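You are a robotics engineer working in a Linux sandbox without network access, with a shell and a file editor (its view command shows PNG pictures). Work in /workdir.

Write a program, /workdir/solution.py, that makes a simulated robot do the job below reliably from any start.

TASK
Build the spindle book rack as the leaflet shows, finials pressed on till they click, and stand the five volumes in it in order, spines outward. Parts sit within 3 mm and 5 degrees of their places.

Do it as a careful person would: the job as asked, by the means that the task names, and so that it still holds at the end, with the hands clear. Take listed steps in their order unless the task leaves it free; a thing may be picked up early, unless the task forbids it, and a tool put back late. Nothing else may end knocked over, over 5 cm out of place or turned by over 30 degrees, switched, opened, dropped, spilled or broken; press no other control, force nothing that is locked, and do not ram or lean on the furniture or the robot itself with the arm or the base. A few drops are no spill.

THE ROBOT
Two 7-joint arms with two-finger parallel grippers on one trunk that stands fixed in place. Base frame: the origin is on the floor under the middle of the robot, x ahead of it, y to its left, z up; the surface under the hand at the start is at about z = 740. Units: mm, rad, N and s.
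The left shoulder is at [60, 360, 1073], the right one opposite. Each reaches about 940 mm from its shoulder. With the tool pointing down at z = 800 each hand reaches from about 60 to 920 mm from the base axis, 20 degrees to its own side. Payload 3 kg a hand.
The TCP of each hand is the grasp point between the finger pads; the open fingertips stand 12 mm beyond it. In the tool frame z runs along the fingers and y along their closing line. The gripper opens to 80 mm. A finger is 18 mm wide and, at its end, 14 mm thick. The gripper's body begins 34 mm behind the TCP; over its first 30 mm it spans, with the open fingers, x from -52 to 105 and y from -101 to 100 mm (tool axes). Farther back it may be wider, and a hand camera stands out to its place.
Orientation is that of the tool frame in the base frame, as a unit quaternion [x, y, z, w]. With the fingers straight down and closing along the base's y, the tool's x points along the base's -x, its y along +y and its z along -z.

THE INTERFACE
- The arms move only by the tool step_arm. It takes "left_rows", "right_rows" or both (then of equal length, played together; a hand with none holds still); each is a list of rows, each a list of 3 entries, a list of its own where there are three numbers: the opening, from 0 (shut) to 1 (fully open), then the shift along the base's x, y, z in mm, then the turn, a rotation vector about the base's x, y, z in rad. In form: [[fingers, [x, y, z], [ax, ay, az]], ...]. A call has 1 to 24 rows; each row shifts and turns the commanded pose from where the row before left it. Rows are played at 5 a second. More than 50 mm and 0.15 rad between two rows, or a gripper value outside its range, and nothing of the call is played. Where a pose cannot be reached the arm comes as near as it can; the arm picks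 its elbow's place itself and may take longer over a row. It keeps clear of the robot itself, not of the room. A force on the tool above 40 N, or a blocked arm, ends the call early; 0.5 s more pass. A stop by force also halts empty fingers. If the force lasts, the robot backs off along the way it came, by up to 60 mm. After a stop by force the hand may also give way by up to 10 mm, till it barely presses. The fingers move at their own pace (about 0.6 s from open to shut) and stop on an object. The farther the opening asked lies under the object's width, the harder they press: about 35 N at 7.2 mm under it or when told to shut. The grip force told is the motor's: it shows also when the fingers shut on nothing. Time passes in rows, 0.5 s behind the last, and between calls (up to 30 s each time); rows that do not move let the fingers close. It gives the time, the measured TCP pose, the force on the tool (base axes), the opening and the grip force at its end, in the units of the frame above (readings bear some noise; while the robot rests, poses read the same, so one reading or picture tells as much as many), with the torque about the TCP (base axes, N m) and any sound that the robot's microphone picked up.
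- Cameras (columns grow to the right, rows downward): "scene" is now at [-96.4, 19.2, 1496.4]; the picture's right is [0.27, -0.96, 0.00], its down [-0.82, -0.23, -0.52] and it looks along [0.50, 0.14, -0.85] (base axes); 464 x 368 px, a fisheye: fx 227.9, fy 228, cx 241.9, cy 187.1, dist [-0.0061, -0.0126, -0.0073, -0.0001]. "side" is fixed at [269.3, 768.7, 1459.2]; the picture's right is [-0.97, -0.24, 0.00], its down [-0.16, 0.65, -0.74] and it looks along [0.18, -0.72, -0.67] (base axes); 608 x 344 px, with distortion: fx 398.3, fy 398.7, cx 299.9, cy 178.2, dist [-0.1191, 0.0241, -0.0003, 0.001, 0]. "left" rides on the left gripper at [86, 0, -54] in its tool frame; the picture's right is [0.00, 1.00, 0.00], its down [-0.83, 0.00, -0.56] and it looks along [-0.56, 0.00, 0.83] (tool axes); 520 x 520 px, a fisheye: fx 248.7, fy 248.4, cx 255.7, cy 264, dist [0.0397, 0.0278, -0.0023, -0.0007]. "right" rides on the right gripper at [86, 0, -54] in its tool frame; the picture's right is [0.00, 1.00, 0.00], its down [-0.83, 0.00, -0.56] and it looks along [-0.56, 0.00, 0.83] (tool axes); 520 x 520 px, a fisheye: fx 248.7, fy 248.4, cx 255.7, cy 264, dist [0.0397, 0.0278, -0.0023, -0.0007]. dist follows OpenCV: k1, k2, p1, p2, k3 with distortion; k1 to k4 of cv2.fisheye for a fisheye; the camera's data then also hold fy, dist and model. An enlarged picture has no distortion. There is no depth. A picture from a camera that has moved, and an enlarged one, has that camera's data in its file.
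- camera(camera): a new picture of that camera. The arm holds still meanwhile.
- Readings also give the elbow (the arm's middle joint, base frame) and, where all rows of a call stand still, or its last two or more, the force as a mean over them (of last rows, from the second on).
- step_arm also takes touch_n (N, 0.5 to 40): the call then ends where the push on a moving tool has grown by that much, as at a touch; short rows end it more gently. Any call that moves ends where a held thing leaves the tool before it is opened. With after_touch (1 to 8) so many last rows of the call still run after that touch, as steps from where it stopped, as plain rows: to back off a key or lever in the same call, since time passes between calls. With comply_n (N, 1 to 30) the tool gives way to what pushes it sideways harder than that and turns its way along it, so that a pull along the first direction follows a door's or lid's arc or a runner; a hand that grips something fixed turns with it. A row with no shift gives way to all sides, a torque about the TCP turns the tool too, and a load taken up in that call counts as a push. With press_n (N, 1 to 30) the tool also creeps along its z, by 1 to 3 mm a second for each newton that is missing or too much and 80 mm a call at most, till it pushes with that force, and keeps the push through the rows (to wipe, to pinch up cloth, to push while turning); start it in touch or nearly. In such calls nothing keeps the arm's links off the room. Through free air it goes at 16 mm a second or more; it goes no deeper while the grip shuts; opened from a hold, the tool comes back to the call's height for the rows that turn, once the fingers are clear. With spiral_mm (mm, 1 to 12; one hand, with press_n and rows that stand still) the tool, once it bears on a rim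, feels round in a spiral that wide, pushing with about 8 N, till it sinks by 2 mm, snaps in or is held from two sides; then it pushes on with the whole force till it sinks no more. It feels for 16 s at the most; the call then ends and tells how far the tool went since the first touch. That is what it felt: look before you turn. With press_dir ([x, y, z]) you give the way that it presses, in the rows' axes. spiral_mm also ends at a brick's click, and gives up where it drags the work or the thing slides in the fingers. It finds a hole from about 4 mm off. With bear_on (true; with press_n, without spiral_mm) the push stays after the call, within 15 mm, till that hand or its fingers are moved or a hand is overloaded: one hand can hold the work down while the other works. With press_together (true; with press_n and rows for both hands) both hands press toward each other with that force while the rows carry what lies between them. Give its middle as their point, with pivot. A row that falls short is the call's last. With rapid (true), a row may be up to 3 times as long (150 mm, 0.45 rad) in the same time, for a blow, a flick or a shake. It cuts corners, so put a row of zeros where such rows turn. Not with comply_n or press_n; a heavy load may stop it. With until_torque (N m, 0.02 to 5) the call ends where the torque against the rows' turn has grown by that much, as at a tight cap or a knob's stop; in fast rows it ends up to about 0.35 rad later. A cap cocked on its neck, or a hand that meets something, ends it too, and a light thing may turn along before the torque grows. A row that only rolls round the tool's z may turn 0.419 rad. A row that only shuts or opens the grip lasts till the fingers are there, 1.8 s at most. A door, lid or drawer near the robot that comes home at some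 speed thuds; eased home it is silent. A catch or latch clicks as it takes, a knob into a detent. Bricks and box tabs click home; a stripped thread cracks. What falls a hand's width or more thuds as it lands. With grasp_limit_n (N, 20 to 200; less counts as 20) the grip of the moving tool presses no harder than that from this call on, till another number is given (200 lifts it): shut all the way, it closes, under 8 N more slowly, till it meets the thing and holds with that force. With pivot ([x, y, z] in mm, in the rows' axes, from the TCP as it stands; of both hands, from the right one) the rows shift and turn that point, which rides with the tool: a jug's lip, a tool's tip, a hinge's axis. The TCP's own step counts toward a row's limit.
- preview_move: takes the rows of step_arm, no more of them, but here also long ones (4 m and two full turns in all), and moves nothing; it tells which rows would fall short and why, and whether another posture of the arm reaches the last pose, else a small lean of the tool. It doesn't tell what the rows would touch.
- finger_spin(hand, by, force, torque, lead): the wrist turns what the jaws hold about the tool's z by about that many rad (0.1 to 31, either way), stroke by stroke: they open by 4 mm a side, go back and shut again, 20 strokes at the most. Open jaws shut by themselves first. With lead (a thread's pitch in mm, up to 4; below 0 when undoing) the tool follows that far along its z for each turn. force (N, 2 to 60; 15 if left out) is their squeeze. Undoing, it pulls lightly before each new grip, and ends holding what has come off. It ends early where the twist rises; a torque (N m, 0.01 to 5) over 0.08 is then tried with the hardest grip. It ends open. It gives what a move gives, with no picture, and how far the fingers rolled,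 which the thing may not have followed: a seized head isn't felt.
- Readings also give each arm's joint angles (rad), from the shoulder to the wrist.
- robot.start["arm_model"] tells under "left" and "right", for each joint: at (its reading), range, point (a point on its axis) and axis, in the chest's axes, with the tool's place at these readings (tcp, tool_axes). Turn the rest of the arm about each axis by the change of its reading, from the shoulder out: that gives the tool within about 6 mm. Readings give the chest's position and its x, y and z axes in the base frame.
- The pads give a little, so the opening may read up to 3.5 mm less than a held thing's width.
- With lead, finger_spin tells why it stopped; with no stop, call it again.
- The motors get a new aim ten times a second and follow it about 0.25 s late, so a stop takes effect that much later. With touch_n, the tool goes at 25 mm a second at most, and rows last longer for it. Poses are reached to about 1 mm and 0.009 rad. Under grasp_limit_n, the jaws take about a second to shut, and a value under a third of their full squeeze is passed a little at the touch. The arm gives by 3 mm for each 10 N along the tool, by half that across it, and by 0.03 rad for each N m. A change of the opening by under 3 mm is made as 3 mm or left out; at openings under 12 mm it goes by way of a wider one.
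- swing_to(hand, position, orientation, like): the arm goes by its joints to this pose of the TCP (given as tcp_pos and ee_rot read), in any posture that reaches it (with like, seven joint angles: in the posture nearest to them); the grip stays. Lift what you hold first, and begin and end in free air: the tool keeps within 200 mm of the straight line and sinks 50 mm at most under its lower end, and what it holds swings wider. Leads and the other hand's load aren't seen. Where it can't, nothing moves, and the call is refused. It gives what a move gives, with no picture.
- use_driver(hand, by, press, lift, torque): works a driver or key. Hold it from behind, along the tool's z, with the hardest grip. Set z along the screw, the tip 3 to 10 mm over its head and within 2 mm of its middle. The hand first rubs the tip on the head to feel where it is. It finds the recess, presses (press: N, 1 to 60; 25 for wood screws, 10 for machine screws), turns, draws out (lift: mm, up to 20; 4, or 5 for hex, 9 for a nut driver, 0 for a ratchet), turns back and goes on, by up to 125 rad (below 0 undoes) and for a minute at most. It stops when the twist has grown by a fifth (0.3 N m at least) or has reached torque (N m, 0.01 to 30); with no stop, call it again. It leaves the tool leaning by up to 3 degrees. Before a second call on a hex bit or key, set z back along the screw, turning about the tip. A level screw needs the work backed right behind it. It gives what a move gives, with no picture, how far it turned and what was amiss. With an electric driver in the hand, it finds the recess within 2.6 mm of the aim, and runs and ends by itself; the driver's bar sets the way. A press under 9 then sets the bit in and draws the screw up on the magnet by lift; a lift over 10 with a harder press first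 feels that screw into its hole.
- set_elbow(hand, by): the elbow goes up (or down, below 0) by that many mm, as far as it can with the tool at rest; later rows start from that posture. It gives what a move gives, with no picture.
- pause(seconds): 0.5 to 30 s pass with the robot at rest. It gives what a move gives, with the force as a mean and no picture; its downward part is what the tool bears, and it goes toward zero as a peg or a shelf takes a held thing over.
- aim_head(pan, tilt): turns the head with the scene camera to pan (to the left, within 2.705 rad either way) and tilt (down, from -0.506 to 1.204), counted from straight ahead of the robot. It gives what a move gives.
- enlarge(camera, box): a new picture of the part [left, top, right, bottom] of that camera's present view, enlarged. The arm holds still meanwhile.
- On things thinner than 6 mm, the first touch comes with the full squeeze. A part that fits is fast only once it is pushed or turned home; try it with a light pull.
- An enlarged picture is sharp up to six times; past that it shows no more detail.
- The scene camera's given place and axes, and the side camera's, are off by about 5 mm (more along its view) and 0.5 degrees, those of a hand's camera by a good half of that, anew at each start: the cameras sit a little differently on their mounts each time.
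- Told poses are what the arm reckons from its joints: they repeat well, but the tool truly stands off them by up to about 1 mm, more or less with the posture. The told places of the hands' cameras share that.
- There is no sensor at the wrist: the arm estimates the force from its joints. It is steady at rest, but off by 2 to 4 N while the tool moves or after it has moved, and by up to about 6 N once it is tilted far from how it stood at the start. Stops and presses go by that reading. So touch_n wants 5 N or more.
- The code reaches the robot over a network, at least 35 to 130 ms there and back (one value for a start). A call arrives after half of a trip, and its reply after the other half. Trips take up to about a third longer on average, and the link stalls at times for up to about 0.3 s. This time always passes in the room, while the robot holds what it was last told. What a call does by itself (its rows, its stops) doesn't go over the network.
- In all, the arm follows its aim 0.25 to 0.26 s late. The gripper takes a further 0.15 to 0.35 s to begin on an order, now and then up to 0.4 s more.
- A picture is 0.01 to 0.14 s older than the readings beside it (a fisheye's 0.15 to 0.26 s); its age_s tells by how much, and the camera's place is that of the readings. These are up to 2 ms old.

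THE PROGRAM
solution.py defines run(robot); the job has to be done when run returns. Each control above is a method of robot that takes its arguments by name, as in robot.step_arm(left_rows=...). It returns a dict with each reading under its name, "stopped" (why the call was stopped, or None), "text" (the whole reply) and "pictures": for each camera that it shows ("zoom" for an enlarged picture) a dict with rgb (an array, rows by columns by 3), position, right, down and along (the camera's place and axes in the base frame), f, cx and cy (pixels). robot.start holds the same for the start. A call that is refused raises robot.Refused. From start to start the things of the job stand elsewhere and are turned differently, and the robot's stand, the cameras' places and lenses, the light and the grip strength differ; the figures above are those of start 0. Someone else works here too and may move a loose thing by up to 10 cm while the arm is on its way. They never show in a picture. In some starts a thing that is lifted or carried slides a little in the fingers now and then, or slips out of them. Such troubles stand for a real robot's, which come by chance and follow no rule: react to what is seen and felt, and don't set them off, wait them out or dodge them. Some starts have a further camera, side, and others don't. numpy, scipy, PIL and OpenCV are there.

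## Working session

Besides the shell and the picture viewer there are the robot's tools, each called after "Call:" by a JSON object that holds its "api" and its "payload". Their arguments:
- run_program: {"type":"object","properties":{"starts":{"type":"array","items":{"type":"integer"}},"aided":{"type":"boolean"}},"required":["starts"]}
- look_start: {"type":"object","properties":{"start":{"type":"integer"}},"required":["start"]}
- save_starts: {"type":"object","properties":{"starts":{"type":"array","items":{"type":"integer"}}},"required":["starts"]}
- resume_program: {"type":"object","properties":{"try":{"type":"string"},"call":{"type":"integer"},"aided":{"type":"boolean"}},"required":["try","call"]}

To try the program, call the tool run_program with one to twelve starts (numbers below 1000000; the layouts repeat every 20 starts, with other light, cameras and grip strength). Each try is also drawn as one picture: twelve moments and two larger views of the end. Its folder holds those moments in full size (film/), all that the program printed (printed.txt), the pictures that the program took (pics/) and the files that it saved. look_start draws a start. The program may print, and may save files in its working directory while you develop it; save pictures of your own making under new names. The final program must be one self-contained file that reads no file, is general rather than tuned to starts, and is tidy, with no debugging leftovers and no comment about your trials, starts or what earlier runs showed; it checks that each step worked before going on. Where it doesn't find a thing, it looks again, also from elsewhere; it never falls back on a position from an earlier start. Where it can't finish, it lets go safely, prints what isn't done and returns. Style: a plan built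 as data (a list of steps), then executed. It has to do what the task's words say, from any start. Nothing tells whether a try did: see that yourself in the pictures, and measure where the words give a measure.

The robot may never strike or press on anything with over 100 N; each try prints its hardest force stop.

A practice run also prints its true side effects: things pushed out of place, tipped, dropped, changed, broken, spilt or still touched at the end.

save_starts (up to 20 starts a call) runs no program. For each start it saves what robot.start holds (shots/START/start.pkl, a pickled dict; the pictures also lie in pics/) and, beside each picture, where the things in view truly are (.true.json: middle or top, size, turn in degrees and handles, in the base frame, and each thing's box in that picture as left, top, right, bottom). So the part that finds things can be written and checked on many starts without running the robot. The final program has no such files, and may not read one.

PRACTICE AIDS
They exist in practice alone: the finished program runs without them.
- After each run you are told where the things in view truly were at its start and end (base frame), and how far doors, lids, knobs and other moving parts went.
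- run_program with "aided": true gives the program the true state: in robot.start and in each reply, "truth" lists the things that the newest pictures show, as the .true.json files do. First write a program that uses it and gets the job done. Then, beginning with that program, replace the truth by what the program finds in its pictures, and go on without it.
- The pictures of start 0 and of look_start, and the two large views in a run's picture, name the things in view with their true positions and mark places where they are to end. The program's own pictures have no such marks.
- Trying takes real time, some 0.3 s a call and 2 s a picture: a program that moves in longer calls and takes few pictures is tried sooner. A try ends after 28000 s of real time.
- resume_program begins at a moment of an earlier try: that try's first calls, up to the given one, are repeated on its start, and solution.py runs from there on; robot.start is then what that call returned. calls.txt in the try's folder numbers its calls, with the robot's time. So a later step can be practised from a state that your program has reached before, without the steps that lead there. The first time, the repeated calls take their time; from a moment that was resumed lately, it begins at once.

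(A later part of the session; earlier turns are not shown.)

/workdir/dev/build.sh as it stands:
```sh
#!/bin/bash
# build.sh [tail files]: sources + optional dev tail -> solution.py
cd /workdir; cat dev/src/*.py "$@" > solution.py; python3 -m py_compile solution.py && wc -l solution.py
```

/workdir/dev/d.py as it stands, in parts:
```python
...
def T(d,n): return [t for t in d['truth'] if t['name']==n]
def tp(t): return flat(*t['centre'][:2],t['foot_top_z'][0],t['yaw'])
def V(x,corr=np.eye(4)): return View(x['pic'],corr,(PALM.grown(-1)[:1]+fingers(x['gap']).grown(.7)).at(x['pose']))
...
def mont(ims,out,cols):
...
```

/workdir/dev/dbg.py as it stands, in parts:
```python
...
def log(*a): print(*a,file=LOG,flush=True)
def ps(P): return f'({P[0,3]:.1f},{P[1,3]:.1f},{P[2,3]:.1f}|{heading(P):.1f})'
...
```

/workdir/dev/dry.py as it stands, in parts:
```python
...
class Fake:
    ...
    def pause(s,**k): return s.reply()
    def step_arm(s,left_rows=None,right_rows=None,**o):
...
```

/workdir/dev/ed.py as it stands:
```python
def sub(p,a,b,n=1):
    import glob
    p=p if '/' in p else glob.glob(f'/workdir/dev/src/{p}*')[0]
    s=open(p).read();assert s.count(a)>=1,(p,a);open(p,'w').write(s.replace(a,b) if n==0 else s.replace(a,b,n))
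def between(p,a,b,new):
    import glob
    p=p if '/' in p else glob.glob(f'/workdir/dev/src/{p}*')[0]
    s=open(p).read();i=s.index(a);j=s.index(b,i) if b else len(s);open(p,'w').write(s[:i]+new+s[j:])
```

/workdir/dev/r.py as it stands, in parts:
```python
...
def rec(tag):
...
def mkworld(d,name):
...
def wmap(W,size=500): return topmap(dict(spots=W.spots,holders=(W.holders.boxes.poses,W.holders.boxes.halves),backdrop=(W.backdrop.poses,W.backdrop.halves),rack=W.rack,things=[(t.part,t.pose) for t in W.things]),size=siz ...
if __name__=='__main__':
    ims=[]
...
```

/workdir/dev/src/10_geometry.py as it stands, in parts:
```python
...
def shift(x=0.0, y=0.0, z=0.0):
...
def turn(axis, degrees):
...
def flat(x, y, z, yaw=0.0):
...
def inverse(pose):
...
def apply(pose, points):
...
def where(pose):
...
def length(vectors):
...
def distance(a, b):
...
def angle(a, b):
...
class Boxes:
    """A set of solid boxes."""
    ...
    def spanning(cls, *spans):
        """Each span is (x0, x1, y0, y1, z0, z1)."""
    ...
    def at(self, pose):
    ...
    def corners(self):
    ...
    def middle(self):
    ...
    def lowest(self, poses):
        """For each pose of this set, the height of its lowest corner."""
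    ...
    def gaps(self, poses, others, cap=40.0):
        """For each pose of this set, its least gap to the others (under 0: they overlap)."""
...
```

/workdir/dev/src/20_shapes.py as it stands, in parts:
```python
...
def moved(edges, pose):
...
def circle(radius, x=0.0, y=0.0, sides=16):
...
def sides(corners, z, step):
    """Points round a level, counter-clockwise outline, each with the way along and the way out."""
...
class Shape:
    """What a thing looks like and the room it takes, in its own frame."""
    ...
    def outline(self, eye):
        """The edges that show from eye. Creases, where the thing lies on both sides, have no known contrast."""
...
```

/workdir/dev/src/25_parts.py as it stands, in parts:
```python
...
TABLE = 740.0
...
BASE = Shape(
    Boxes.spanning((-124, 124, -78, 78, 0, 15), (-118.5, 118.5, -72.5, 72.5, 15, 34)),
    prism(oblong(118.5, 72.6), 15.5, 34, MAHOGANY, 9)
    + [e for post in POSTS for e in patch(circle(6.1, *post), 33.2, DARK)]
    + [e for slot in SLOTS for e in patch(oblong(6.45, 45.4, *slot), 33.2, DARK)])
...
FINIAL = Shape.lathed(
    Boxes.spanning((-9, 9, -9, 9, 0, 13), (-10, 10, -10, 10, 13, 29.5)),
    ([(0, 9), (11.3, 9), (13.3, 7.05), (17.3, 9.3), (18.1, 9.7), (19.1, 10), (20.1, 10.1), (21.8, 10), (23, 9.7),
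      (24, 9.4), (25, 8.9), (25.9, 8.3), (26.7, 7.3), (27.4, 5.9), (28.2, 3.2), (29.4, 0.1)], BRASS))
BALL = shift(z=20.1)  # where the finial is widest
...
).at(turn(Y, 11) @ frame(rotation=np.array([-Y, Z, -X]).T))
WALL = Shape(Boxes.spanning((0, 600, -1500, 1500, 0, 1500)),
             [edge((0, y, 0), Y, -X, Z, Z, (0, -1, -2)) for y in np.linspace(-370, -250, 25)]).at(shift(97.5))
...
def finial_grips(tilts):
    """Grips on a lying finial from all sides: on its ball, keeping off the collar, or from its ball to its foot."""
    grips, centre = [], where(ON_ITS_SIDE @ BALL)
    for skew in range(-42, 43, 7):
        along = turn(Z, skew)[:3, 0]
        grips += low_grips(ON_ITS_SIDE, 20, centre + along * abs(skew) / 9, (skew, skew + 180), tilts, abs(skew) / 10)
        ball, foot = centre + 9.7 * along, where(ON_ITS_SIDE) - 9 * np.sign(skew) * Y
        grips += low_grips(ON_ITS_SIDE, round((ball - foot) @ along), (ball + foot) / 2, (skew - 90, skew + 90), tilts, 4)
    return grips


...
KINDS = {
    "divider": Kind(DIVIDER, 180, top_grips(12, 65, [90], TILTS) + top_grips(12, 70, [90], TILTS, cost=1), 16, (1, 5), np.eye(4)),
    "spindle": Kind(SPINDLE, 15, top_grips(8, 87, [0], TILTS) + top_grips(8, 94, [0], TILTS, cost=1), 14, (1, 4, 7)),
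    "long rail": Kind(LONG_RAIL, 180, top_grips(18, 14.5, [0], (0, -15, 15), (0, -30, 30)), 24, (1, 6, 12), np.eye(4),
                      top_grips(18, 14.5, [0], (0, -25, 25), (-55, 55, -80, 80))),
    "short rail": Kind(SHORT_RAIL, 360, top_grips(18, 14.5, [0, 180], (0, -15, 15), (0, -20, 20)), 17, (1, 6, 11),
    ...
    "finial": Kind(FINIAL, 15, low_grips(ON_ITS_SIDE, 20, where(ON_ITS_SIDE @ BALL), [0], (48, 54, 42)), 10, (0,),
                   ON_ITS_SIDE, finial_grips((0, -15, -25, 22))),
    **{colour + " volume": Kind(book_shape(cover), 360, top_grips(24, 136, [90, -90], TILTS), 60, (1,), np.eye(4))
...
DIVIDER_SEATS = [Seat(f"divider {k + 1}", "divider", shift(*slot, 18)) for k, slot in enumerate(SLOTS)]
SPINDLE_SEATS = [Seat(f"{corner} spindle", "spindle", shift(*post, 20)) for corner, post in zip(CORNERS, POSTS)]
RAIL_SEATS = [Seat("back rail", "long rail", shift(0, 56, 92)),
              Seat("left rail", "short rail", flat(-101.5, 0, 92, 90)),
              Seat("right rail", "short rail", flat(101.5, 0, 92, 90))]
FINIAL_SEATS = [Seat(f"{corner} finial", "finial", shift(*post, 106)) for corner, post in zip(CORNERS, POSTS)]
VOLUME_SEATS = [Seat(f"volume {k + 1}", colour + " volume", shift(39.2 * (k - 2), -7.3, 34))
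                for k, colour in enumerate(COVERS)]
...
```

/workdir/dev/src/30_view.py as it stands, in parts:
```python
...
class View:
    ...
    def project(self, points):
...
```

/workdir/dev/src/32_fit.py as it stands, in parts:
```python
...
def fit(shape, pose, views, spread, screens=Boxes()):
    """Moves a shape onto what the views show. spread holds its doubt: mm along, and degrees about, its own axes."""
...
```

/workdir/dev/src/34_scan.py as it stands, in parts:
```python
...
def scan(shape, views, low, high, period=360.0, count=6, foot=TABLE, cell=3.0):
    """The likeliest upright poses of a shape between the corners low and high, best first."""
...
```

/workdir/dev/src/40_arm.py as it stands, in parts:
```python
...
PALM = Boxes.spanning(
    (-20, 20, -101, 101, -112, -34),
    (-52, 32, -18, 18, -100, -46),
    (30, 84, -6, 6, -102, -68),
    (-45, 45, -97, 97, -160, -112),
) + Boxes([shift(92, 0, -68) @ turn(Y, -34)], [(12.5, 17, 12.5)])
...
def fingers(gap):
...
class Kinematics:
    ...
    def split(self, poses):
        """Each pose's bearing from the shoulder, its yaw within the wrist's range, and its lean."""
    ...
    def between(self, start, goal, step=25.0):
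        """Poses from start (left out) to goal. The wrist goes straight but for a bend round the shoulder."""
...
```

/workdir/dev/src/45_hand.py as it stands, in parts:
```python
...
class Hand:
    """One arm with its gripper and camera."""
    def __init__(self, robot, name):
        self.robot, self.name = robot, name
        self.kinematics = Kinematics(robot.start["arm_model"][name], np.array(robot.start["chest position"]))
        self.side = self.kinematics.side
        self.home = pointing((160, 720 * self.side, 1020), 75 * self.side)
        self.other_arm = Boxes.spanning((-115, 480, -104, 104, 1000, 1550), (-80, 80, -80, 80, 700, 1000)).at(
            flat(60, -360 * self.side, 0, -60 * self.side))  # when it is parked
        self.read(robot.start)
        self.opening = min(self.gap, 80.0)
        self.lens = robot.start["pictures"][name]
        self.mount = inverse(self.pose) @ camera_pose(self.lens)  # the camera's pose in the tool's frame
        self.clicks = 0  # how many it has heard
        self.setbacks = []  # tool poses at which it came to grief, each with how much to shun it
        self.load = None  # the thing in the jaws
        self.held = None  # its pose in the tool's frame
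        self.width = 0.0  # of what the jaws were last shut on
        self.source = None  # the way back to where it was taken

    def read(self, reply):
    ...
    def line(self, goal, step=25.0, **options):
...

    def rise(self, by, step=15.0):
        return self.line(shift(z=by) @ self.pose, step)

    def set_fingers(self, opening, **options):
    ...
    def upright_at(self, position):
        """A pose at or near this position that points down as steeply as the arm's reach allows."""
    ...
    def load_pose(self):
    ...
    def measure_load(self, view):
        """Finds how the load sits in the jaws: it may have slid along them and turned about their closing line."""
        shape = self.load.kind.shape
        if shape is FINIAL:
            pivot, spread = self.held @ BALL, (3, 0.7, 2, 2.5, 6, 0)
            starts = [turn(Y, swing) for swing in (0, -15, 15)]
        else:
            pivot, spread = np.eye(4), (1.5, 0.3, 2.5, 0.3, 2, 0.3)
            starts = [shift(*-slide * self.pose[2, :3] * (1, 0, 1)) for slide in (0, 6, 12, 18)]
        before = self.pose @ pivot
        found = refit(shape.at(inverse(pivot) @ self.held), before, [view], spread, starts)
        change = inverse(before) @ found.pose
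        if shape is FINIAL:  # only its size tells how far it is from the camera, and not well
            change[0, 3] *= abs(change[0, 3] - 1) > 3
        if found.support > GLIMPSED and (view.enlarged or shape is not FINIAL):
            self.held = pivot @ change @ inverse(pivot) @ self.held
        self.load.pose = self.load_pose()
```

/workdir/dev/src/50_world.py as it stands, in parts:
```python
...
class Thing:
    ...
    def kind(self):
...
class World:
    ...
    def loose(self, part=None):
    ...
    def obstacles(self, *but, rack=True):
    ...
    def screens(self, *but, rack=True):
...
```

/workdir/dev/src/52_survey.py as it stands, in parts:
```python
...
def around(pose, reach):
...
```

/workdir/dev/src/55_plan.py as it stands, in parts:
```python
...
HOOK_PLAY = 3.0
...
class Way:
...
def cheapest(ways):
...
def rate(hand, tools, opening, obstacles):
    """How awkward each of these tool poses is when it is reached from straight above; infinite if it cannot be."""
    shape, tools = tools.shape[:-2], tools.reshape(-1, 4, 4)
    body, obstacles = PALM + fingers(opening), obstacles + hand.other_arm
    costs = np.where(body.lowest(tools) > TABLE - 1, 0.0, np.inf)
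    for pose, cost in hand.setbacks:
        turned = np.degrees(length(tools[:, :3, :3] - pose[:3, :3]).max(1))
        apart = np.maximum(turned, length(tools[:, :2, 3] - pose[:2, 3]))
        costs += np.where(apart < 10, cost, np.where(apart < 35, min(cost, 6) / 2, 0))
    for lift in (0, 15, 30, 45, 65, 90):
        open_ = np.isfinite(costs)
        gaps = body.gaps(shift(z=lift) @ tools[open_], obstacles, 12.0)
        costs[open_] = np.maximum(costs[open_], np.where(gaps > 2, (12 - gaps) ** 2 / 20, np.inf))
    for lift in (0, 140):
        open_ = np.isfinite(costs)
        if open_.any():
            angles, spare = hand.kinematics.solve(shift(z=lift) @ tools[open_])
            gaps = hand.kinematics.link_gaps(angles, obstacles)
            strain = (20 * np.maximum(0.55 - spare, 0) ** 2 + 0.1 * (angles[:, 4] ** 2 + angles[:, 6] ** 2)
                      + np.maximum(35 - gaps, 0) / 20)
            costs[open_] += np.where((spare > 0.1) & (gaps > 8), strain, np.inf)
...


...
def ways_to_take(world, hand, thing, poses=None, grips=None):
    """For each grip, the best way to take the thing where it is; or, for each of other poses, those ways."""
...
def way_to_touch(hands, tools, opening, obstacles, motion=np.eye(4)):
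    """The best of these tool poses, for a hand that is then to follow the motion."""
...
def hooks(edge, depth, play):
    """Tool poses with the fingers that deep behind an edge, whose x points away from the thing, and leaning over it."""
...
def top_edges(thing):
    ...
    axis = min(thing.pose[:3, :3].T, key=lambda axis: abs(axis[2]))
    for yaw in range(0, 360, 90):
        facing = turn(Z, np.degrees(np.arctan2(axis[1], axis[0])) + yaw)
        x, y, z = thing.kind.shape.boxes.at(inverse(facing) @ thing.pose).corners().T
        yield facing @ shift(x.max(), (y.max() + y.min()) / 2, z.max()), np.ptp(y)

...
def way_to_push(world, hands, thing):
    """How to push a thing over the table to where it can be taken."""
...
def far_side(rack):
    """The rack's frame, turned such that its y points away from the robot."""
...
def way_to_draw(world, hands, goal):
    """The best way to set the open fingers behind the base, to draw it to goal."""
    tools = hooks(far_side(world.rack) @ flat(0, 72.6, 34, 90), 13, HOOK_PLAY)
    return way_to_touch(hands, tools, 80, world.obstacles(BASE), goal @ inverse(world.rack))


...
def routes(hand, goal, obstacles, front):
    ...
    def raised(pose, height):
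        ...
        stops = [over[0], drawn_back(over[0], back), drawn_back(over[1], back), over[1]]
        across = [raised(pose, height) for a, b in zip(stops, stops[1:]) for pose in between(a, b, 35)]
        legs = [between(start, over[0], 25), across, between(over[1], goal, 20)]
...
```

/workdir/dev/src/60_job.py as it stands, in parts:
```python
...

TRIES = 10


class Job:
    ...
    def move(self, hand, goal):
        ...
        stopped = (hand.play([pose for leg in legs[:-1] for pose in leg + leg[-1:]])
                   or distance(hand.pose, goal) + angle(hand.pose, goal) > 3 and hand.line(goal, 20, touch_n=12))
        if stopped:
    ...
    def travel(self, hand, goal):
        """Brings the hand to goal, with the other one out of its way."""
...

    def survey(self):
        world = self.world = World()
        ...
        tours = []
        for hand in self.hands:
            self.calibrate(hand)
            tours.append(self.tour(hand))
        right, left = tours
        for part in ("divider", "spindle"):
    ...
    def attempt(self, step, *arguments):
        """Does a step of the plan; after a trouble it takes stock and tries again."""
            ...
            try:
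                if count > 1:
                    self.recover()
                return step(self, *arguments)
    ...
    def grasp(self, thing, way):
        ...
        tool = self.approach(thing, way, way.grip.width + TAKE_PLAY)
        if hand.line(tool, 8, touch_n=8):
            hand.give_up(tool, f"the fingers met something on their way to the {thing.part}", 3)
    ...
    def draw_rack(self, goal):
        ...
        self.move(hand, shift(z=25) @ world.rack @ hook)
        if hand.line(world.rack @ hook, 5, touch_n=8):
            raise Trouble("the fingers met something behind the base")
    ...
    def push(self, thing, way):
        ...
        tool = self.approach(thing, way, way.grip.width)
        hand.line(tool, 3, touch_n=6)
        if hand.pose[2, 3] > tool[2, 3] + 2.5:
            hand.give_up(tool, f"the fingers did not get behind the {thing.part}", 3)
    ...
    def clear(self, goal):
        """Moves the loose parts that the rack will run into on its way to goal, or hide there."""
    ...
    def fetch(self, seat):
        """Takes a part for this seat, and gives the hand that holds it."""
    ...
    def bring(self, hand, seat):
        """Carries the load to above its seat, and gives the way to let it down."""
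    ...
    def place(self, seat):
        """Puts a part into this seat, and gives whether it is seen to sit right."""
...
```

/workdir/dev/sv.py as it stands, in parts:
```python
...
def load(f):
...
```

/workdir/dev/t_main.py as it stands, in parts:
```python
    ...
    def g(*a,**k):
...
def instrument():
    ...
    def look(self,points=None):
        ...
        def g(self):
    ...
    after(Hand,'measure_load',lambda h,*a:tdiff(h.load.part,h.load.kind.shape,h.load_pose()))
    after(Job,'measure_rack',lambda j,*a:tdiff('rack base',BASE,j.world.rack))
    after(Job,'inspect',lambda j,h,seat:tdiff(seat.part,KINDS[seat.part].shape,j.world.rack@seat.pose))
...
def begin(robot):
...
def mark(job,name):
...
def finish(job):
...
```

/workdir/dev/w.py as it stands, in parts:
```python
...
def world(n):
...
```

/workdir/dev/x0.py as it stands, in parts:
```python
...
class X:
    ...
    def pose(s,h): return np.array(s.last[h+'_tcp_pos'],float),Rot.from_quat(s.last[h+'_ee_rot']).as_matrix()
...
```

```bash
cd /workdir/dev; cat > /tmp/a.py <<'E'
from r import *
ims=[]
for tag in ('044_start203','044_start208','044_start211','044_start212','044_start215','044_start200'):
    d=rec(tag);W,hands=mkworld(d,0)
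    vs=[x['call'] for x in d['views'] if x['hand']=='right' and x['pic'].get('model')=='fisheye' and x['call']<90]
    v=min((d['V'][c] for c in vs),key=lambda v:abs(v.eye[1]-(W.leaflet[1,3]-400))+abs(v.eye[0]-W.rack[0,3]+100))
    im=np.clip(v.lens['rgb'][:,:,::-1]*1.3,0,255).astype(np.uint8).copy()
    for y in(-385,):
        for z in range(0,200,20):
            p=v.project(apply(W.leaflet,(97.5,y,z)));cv2.circle(im,tuple(p.round().astype(int).tolist()),2,(0,255,0),-1)
    ims.append(im[:300]);print(tag,ps(W.leaflet),v.eye)
mont(ims,'/workdir/tmp/o.png',3)
E
python3 - < /tmp/a.py
```

```text
044_start203 (682.9,69.4,740.2|0.6) [ 450.69 -367.69 1051.62]
044_start208 (832.3,31.3,740.1|0.0) [ 609.11 -408.61 1051.27]
044_start211 (882.8,18.4,740.1|0.3) [ 658.74 -427.82 1053.07]
044_start212 (784.9,68.1,739.3|-0.1) [ 545.88 -373.77 1057.91]
044_start215 (834.1,168.5,739.5|0.2) [ 603.06 -270.34 1056.17]
044_start200 (634.4,117.9,739.3|0.3) [ 410.68 -317.38 1058.28]
```

View /workdir/tmp/o.png

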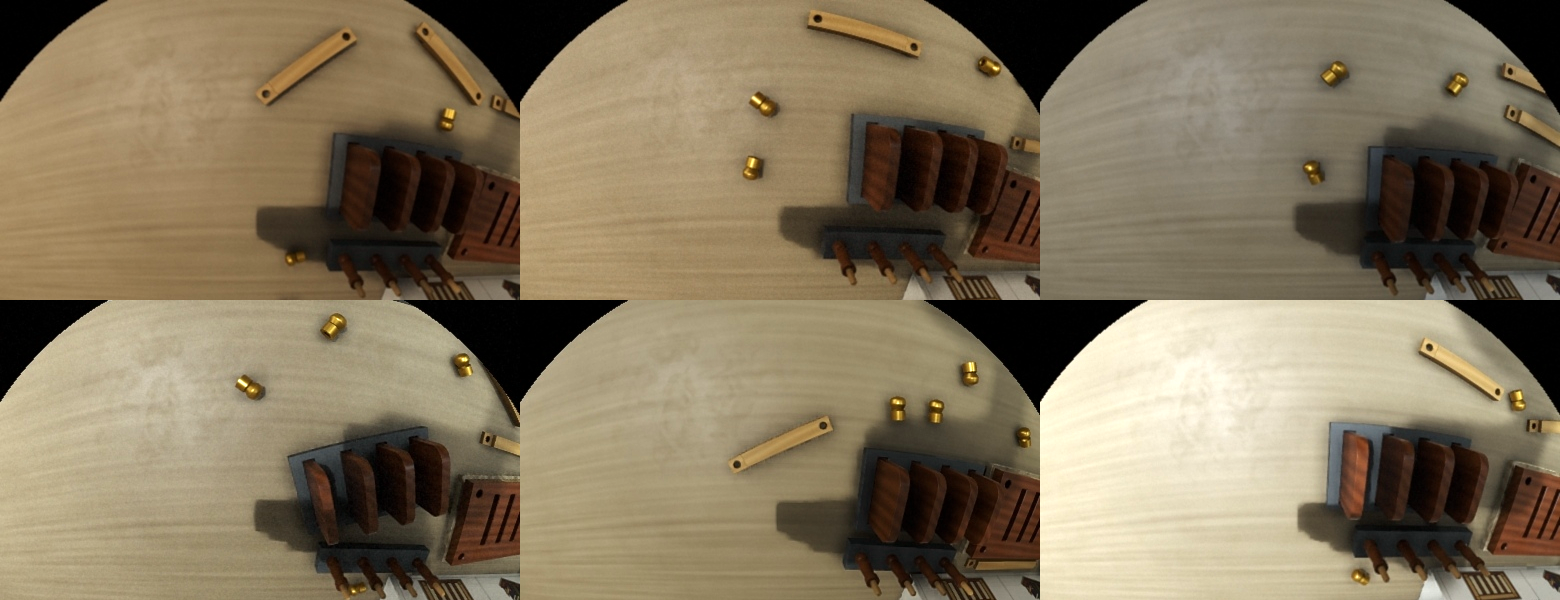

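```bash
cd /workdir/dev; sed -i 's/im\[:300\]/cv2.resize(im[260:460,120:460],None,fx=1.5,fy=1.5)/; s/,2,(0,255,0)/,1,(0,255,0)/' /tmp/a.py; python3 - < /tmp/a.py >/dev/null
```

```text
(no output)
```

View /workdir/tmp/o.png

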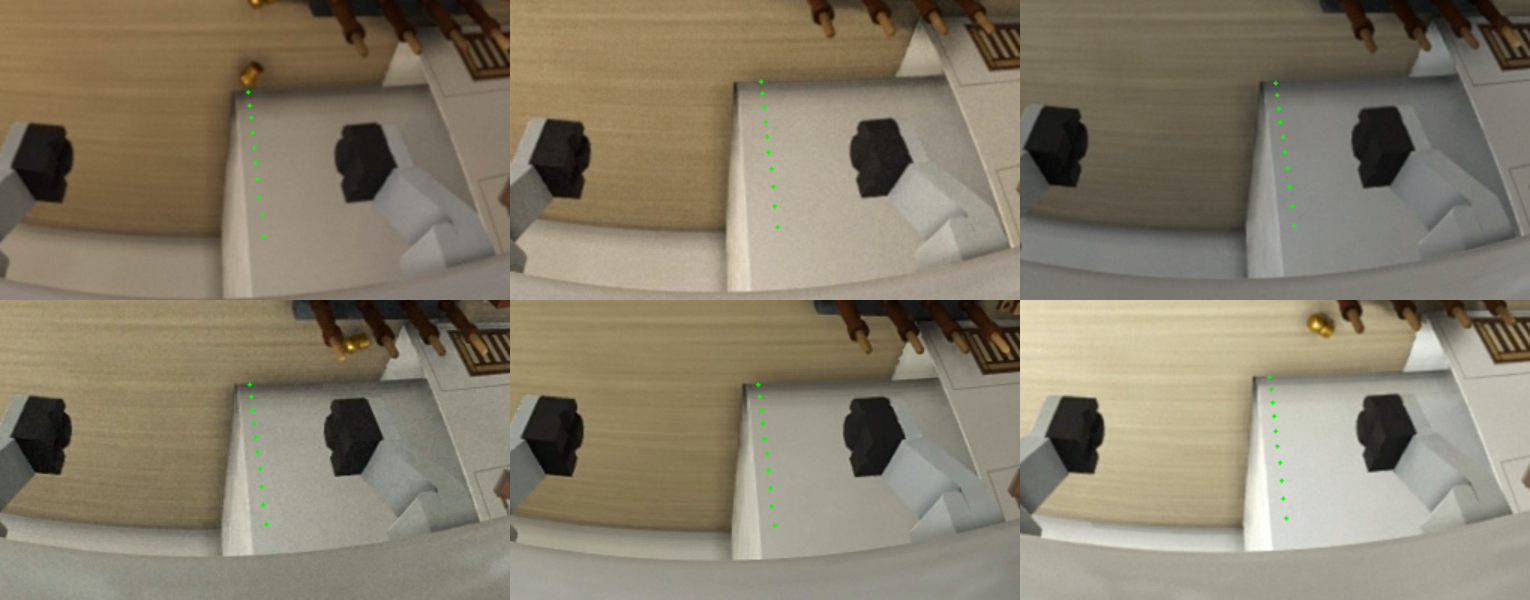

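```bash
cd /workdir/dev; cat > /tmp/a.py <<'E'
from r import *
import time
d=rec('044_start203');W,hands=mkworld(d,-1)
th=W.loose('finial')[0];print(ps(th.pose),FINIAL.boxes.gaps(th.pose,W.backdrop,100),where(inverse(W.leaflet)@th.pose@BALL))
for tl in (0,-15,-25,-30,-35,-40,22,35,42,48,54):
    ws=ways_to_take(W,hands[0],th,grips=finial_grips((tl,)));g=(PALM+fingers(29)).gaps(np.array([w.tool for w in ws]),W.obstacles(th))
    print(tl,round(cheapest(ws).cost,1),g.max().round(1),(PALM+fingers(29)).lowest(ws[0].tool).round(1))
print(way_to_push(W,hands,th).cost)
E
python3 - < /tmp/a.py
```

```text
(733.7,-307.6,749.0|-28.4) [16] [  64.64 -387.17    9.85]
0 inf -25.5 742.5
-15 inf -10.4 741.8
-25 inf -1.2 741.8
-30 7.6 4.5 741.6
-35 5.3 10.3 741.5
-40 inf 11.7 734.0
22 inf -36.0 741.8
35 inf -17.0 741.5
42 inf -5.6 741.6
48 inf 4.7 741.8
54 inf 11.3 741.5
inf
```

```bash
cd /workdir/dev; cat > /tmp/e.py <<'E'
from ed import *
sub('25','for skew in range(-42, 43, 7):','for skew in np.linspace(-45, 45, 13):')
sub('25','finial_grips((0, -15, -25, 22))','finial_grips((0, -15, -25, -35, 22))')
sub('25','WALL = Shape(Boxes.spanning((0, 600, -1500, 1500, 0, 1500)),','WALL = Shape(Boxes.spanning((0, 600, -430, 1500, 0, 1500)),')
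sub('45','''    def rise(self,''','''    def feel_to(self, goal, step, force, slack):
        """Goes toward goal until a touch, and gives whether it got within slack of it."""
        return not self.line(goal, step, touch_n=force) or distance(self.pose, goal) < slack

    def rise(self,''')
sub('45','''        self.load = None  # the thing''','''        self.clearance = 2.0  # the least gap to other things that a plan may leave
        self.load = None  # the thing''')
sub('45','''for slide in (0, 6, 12, 18)]''','''for slide in (0, 6, 12, 18)]
            starts += [turn(Y, swing) for swing in (-6, 6)]''')
sub('55','np.where(gaps > 2, (12 - gaps)','np.where(gaps > hand.clearance, (12 - gaps)')
sub('55','''    tools = hooks(far_side(world.rack) @ flat(0, 72.6, 34, 90), 13, HOOK_PLAY)
    return way_to_touch(hands, tools, 80, world.obstacles(BASE), goal @ inverse(world.rack))
''','''    for depth, play in ((13, HOOK_PLAY), (10, 2), (7, 1.5), (4, 1)):
        tools = hooks(far_side(world.rack) @ flat(0, 72.6, 34, 90), depth, play)
        way = way_to_touch(hands, tools, 80, world.obstacles(BASE), goal @ inverse(world.rack))
        if way.cost < np.inf:
            break
    return way
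''')
sub('55','''    for yaw in range(0, 360, 90):
        facing''','''    for yaw in range(0, 360, 45 if thing.kind.shape is FINIAL else 90):
        facing''')
sub('60','''        if hand.line(tool, 8, touch_n=8):''','''        if not hand.feel_to(tool, 8, 8, 2):''')
sub('60','''        if hand.line(world.rack @ hook, 5, touch_n=8):''','''        if not hand.feel_to(world.rack @ hook, 5, 8, 4):''')
sub('60','''        hand.line(tool, 3, touch_n=6)
        if hand.pose[2, 3] > tool[2, 3] + 2.5:''','''        if not hand.feel_to(tool, 3, 6, 2.5):''')
sub('60','''distance(hand.pose, goal) + angle(hand.pose, goal) > 3 and hand.line(goal, 20, touch_n=12))''','''distance(hand.pose, goal) + angle(hand.pose, goal) > 3 and not hand.feel_to(goal, 20, 12, 3))''')
sub('60','''            try:
                if count > 1:''','''            for hand in self.hands:
                hand.clearance = np.interp(count, (3, 7), (2, -1))
            try:
                if count > 1:''')
E
python3 - < /tmp/e.py; grep -n -B3 -A8 "fingers met something behind" ../runs/044_start211/log.txt | head -24 | cut -c1-260; grep -n "STOP" ../runs/044_start211/log.txt | head -3 | cut -c1-400
```

```text
26-   re_rack @118 s0.91 d[-0.8, 0.3, 0.0] r[0.0, 0.0, -0.1] T[0.4, -0.2, -0.0] y0 t0
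27-   -> True  
28-   #122 step_arm {'touch_n': 8} STOP stopped in row 6 (left hand): the force on the tool changed by as much as was asked; the commanded pose now lies on the row's line, as far along as the tool got SOUND None 
29:  !! the fingers met something behind the base
30: !! the fingers met something behind the base
31-#122 recover
32-#123 make_room
33- #123 roomy_pose
34-  -> (735.7,14.8,740.0|-95.1)  (3s)
35- #123 draw_rack (735.7,14.8,740.0|-95.1)
36-  #125 watch_rack left
37-   re_rack @127 s0.91 d[-0.1, -0.1, -0.1] r[0.0, 0.0, -0.0] T[0.5, -0.3, 0.1] y0 t0
38-   -> True  
39-   #131 step_arm {'touch_n': 8} STOP stopped in row 6 (left hand): the force on the tool changed by as much as was asked; the commanded pose now lies on the row's line, as far along as the tool got SOUND None 
40:  !! the fingers met something behind the base
41: !! the fingers met something behind the base
42-#131 recover
43-#132 make_room
44- #132 roomy_pose
45-  -> (735.6,14.9,739.9|-95.1)  (4s)
46- #132 draw_rack (735.6,14.9,739.9|-95.1)
47-  #134 watch_rack left
48-   re_rack @136 s0.92 d[0.2, 0.2, -0.2] r[0.0, 0.0, 0.0] T[0.3, -0.0, 0.2] y0 t0
49-   -> True  
28:   #122 step_arm {'touch_n': 8} STOP stopped in row 6 (left hand): the force on the tool changed by as much as was asked; the commanded pose now lies on the row's line, as far along as the tool got SOUND None 
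39:   #131 step_arm {'touch_n': 8} STOP stopped in row 6 (left hand): the force on the tool changed by as much as was asked; the commanded pose now lies on the row's line, as far along as the tool got SOUND None 
50:   #140 step_arm {'touch_n': 8} STOP stopped in row 6 (left hand): the force on the tool changed by as much as was asked; the commanded pose now lies on the row's line, as far along as the tool got SOUND None 
```

```bash
cd /workdir/dev; cat > fall.py <<'E'
# cases of fallen parts from drop tests
from r import *
import re,time
def cases(pat='043'):
    for f in sorted(glob.glob(f'/workdir/runs/{pat}*/log.txt')):
        tag=f.split('/')[-2];out=[]
        for l in open(f):
            if l.startswith('DROPPED'): m=re.match(r'DROPPED (.*) row.*over \[(.*)\]',l);out.append(dict(tag=tag,part=m[1],spot=np.array(m[2].split(),float),landed=[]))
            elif l.startswith('LOOK') and out and 'calls' not in out[-1]: out[-1]['calls']=eval(l[5:])
            elif l.startswith('LANDED') and out:
                m=re.match(r'LANDED (.*?) \[.*tilt (\d+) \[(.*?)\] \[(.*?)\]',l);out[-1]['landed'].append((m[1],int(m[2]),np.array(eval(m[4]))))
        for c in out:
            c['landed']=[x for x in c['landed'] if x[0]==c['part']]
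            if c['landed'] and 'calls' in c: yield c
RE={}
def setup(c):
    d=RE.get(c['tag']) or rec(c['tag']);RE.clear();RE[c['tag']]=d
    k=next(i for i,(n,s) in enumerate(d['states']) if s['call']>=c['calls'][-1]);W,hands=mkworld(d,k)
    return W,hands,[d['V'][x] for x in c['calls']]
def crop(v,centre,shape=None,P=None,W=None,half=55,size=220):
    p=v.project(centre);k=size/(2*half);M=np.array([[k,0,size/2-k*p[0]],[0,k,size/2-k*p[1]]])
    im=np.clip(cv2.warpAffine(v.lens['rgb'][:,:,::-1].copy(),M,(size,size),flags=cv2.INTER_CUBIC)*1.5,0,255).astype(np.uint8)
    if shape is not None:
        e=moved(shape.outline(apply(inverse(P),v.eye)),P)
        for q in v.project(e[:,0]): cv2.circle(im,tuple(((M[:,:2]@q+M[:,2])*8).round().astype(int).tolist()),8,(0,255,0),-1,cv2.LINE_AA,3)
    return im
if __name__=='__main__':
    ims=[]
    for i,c in enumerate(cases()):
        if 'volume' in c['part']:continue
        W,h,V=setup(c);n,t,x=c['landed'][0];v=min(V,key=lambda v:length(v.project(x)-(256,200)));im=crop(v,x);cv2.putText(im,f'{i} t{t} z{x[2]:.0f}',(3,14),0,.5,(0,255,255));ims.append(im)
    mont(ims,'/workdir/tmp/o.png',7)
E
python3 fall.py
```

```text
(no output)
```

View /workdir/tmp/o.png

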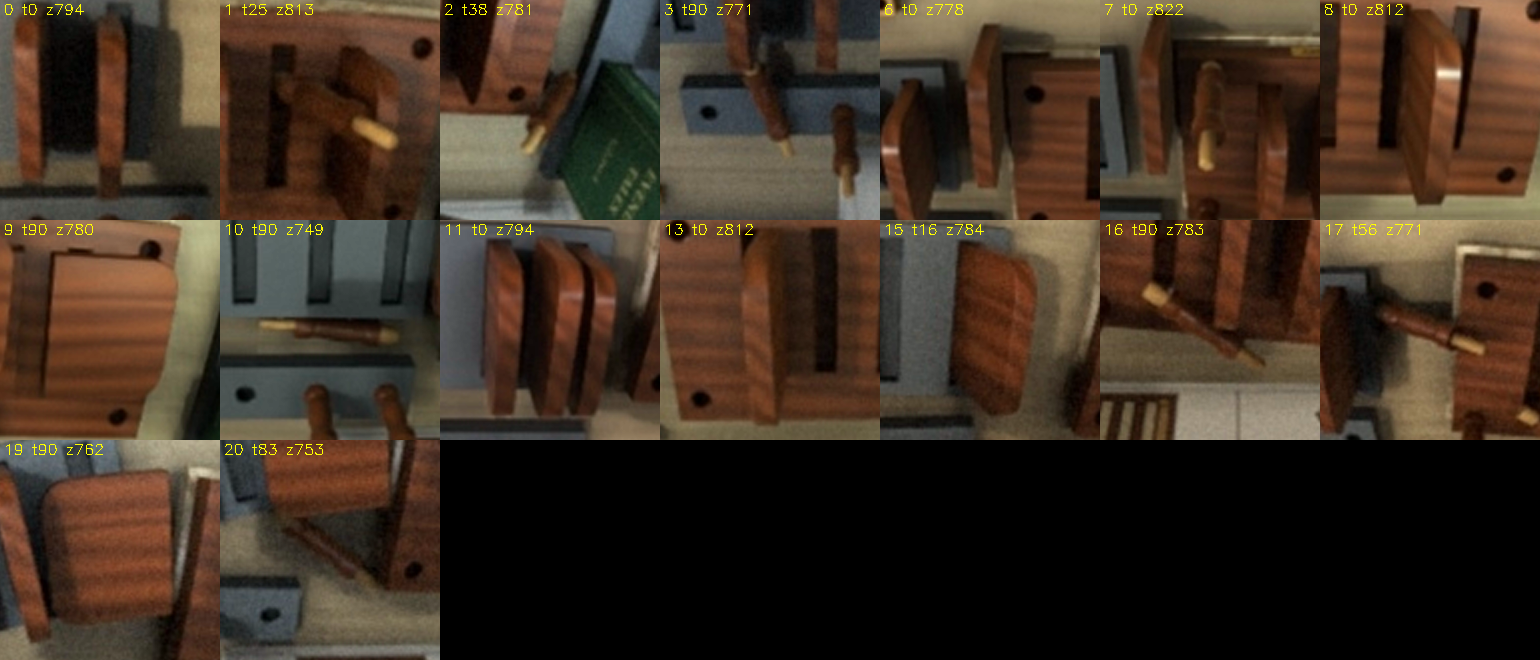

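```bash
cd /workdir/dev; cat > f1.py <<'E'
from fall import *
LEANS={'divider':(0,16,74,90),'spindle':(0,25,45,65,80,90,105)}
def cands(W,V,part,spot,reach=90):
    shape=KINDS[part].shape;region=around(shift(*spot),reach);out=[]
    for lean in LEANS[part]:
        rest=turn(Y,lean)@shift(*-shape.boxes.middle());rest=shift(z=-shape.boxes.lowest(rest))@rest
        for level in (0,8,16,25,34):
            for m in scan(shape.at(rest),V,*region,360 if lean else 180,3,TABLE+level):
                P=m.pose@rest;g=shape.boxes.gaps(P,W.obstacles())[0]
                if g>-7: out.append((m.support,P,lean,level))
    return sorted(out,key=lambda x:-x[0])
if __name__=='__main__':
  ims=[]
  for i,c in enumerate(cases()):
    if 'volume' in c['part']:continue
    W,h,V=setup(c);n,t,x=c['landed'][-1];t0=time.time();shape=KINDS[n].shape;mid=shift(*shape.boxes.middle())
    C=cands(W,V,n,c['spot']);t1=time.time();R=[]
    for s,P,lean,level in C[:25]:
        m=fit(shape.at(inverse(mid)),P@mid,V,(4,4,4,6,6,6 if n=='divider' else 0),W.screens());Q=m.pose@inverse(mid)
        R.append((m.support,s,length(where(m.pose)-x),np.degrees(np.arccos(Q[2,2])),shape.boxes.gaps(Q,W.obstacles())[0],shape.boxes.lowest(Q)-TABLE,Q))
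    R.sort(key=lambda r:-r[0]);good=[r for r in R if r[2]<7];bad=[r for r in R if r[2]>15]
    f=lambda r:f's{r[0]:.2f}/{r[1]:.2f} e{r[2]:.0f} t{r[3]:.0f} g{r[4]:.0f} z{r[5]:.0f}'
    print(i,n[:3],t,'|',f(good[0]) if good else '-','|',f(bad[0]) if bad else '-',f'{t1-t0:.0f}s {time.time()-t1:.0f}s')
E
python3 f1.py
```

```text
0 div 0 | s0.67/0.51 e2 t2 g-1 z13 | s0.73/0.72 e45 t2 g-11 z2 1s 1s
1 spi 25 | - | s0.35/0.31 e65 t63 g-11 z22 3s 1s
2 spi 38 | - | s0.49/0.35 e25 t104 g1 z24 3s 2s
3 spi 90 | s0.60/0.45 e2 t94 g1 z19 | s0.50/0.47 e19 t80 g0 z18 3s 2s
6 div 0 | s0.64/0.59 e2 t1 g1 z-2 | s0.76/0.36 e71 t88 g-14 z-0 1s 1s
7 spi 0 | - | s0.41/0.33 e71 t94 g4 z18 3s 2s
8 div 0 | s0.60/0.45 e3 t2 g-3 z31 | s0.51/0.40 e59 t81 g-12 z22 1s 1s
9 div 90 | s0.41/0.37 e7 t85 g-2 z32 | s0.71/0.41 e71 t94 g-13 z1 1s 1s
10 spi 90 | - | s0.56/0.55 e18 t80 g-2 z9 3s 2s
11 div 23 | - | s0.73/0.39 e109 t82 g-13 z3 1s 0s
13 div 0 | s0.59/0.42 e4 t1 g-3 z31 | s0.40/0.46 e106 t13 g-7 z27 1s 0s
15 div 16 | s0.75/0.64 e3 t17 g-9 z4 | s0.43/0.33 e16 t66 g8 z22 1s 1s
16 spi 90 | s0.61/0.42 e2 t94 g-2 z32 | s0.43/0.32 e20 t99 g-2 z30 3s 1s
17 spi 56 | s0.62/0.45 e2 t57 g0 z-0 | s0.60/0.54 e17 t116 g-11 z-2 3s 2s
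19 div 90 | s0.74/0.60 e2 t89 g2 z15 | s0.48/0.41 e103 t86 g-2 z32 1s 1s
20 spi 83 | s0.54/0.43 e1 t79 g-1 z-1 | s0.45/0.37 e141 t100 g34 z47 3s 2s
```

```bash
cd /workdir/dev; sed -n 40,106p src/40_arm.py | grep -n -A22 "def split"; cat > /tmp/e.py <<'E'
from ed import *
sub('55','''        across = [raised(pose, height) for a, b in zip(stops, stops[1:]) for pose in between(a, b, 35)]''','''        across = [raised(pose, height) for a, b in zip(stops, stops[1:]) for pose in between(a, b, 14 if hand.load else 35)]''')
sub('60','''    def survey(self):''','''    def views_of(self, hand, spot):
        """Enlarged views of all that lies round a spot, from several sides."""
        x, y, _ = spot
        region = Boxes.spanning((x - FALL_REACH, x + FALL_REACH, y - FALL_REACH, y + FALL_REACH, TABLE, TABLE + 90))
        hand.set_fingers(80)
        views = []
        for dx, dy in ((-60, 0), (30, -110), (90, 0), (30, 110)):
            self.travel(hand, hand.upright_at((min(x + dx, self.world.leaflet[0, 3] - 70), y + dy, 1010)))
            views.append(hand.look(region.corners()))
        return views

    def survey(self):''')
sub('60','TRIES = 10\n','TRIES = 10\nFALL_REACH = 120  # how far from where it was last known a part is looked for first\n')
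E
python3 - < /tmp/e.py; cat > t_drop.py <<'E'
# dev: lets parts go on their way, to see how they land
DROP={}
def dropper(job):
    _play=Hand.play
    def play(h,poses,**o):
        if h.load and DROP.get('at') is not None and len(poses)>8 and not o and sys._getframe(1).f_code.co_name=='move':
            k=max(3,int(DROP.pop('at')*len(poses)));k0=max(0,k-20)
            if k0:_play(h,poses[:k0])
            rows=h.rows(poses[k0:k+2]);R=rows[h.name+'_rows']
            for r in R[max(0,k-k0-2):]:r[0]=min(1,(h.width+5)/80)
            P=h.load.kind.shape.boxes.at(poses[k-1]@h.held).middle();h.read(h.robot.step_arm(**rows));h.opening=0;h.play([h.pose]);h.robot.pause(seconds=1.5)
            T=h.robot.camera(camera='scene').get('truth') or [];ts=[t for t in T if t['name']==h.load.part]
            t=min(ts,key=lambda t:length(np.subtract(t['centre'],P)[:2])) if ts else None
            log('DROPPED',h.load.part,'row',k,'of',len(poses),'over',P.round(),'' if t is None else f"NEAR {t['centre']} t{t['tilt']} {t['foot_top_z']}");return 'dropped'
        return _play(h,poses,**o)
    Hand.play=play
E
cat > t_x.py <<'E'
TRIES=2
def run(robot):
    job=begin(robot);dropper(job);rng=np.random.default_rng(int(abs(robot.start['right_tcp_pos'][0])*10));out=[]
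    try:
        job.attempt(Job.survey);job.attempt(Job.make_room);W=job.world
        for group,n in ((DIVIDER_SEATS,1),(SPINDLE_SEATS,2),(RAIL_SEATS,2),(FINIAL_SEATS,2),(VOLUME_SEATS[:4],1)):
            drops=rng.choice(len(group),n,replace=False)
            for k,seat in enumerate(group):
                mark(job,seat.name)
                if k not in drops:
                    if group[0].part=='divider' or group[0].part=='spindle': 
                        try: job.place(seat)
                        except Trouble as e:
                            log('skip',e)
                            for h in job.hands:
                                if h.load: h.set_fingers(40);W.things.remove(h.load);h.load=None
                    continue
                before=job.robot.camera(camera='scene')['truth'];hand=None
                try:
                    hand=job.fetch(seat);th=hand.load;DROP['at']=rng.uniform(.3,1);job.bring(hand,seat)
                except Trouble as e: log('e',e)
                if hand is None:continue
                spot=th.kind.shape.boxes.at(hand.load_pose()).middle()
                for h in job.hands:
                    if h.load: W.things.remove(h.load);h.load=None;h.set_fingers(80)
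                try: vs=job.views_of(hand,spot)
                except Trouble as e: log('e views',e);continue
                T=job.robot.camera(camera='scene')['truth'];log('LOOK',[v.call for v in vs])
                for t in T:
                    if t['name']!='rack base' and not any(b['name']==t['name'] and length(np.subtract(b['centre'],t['centre']))<6 for b in before):
                        log('LANDED',t['name'],apply(inverse(W.rack),t['centre']).round(),'tilt',t['tilt'],t['foot_top_z'],t['centre'],t['yaw'])
    except Exception: log(traceback.format_exc());print(traceback.format_exc().split('\n')[-2][-70:])
    finish(job)
E
cd ..; dev/build.sh dev/dbg.py dev/t_main.py dev/t_drop.py dev/t_x.py
```

```text
6:    def split(self, poses):
7-        """Each pose's bearing from the shoulder, its yaw within the wrist's range, and its lean."""
8-        offset = poses[..., :3, 3] - self.shoulder
9-        bearing = np.degrees(np.arctan2(offset[..., 1], offset[..., 0]))
10-        upright = poses[..., :3, :3] @ DOWN[:3, :3].T
11-        yaw = np.degrees(np.arctan2(upright[..., 1, 0] - upright[..., 0, 1], upright[..., 0, 0] + upright[..., 1, 1]))
12-        middle = bearing + self.side * np.degrees(self.low[6] + self.high[6]) / 2
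13-        yaw = middle + wrap(yaw - middle)
14-        return bearing, yaw, rotvec(spin(np.multiply.outer(-np.radians(yaw), Z)) @ upright)
15-
16-    def solve(self, poses):
17-        """Joint angles with the elbow up, and how far they stay from their limits (under 0: out of reach)."""
18-        poses = np.reshape(poses, (-1, 4, 4))
19-        bearing, yaw, _ = self.split(poses)
20-        angles = np.tile(self.rest, (len(poses), 1))
21-        angles[:, 0] = -self.side * np.radians(bearing)
22-        angles[:, 6] = self.side * np.radians(yaw - bearing)
23-        weights = np.array([1, 1, 0.35, 1, 1, 1, 1])
24-        for step in range(30):
25-            tool, points, axes = self.forward(angles)
26-            error = np.concatenate([(poses[:, :3, 3] - tool[:, :3, 3]) / 300,
27-                                    np.cross(tool[:, :3, :3], poses[:, :3, :3], axis=1).sum(2) / 2], 1)
28-            jacobian = np.concatenate([np.cross(axes, tool[:, None, :3, 3] - points) / 300, axes], 2).swapaxes(1, 2)
2225 solution.py
```

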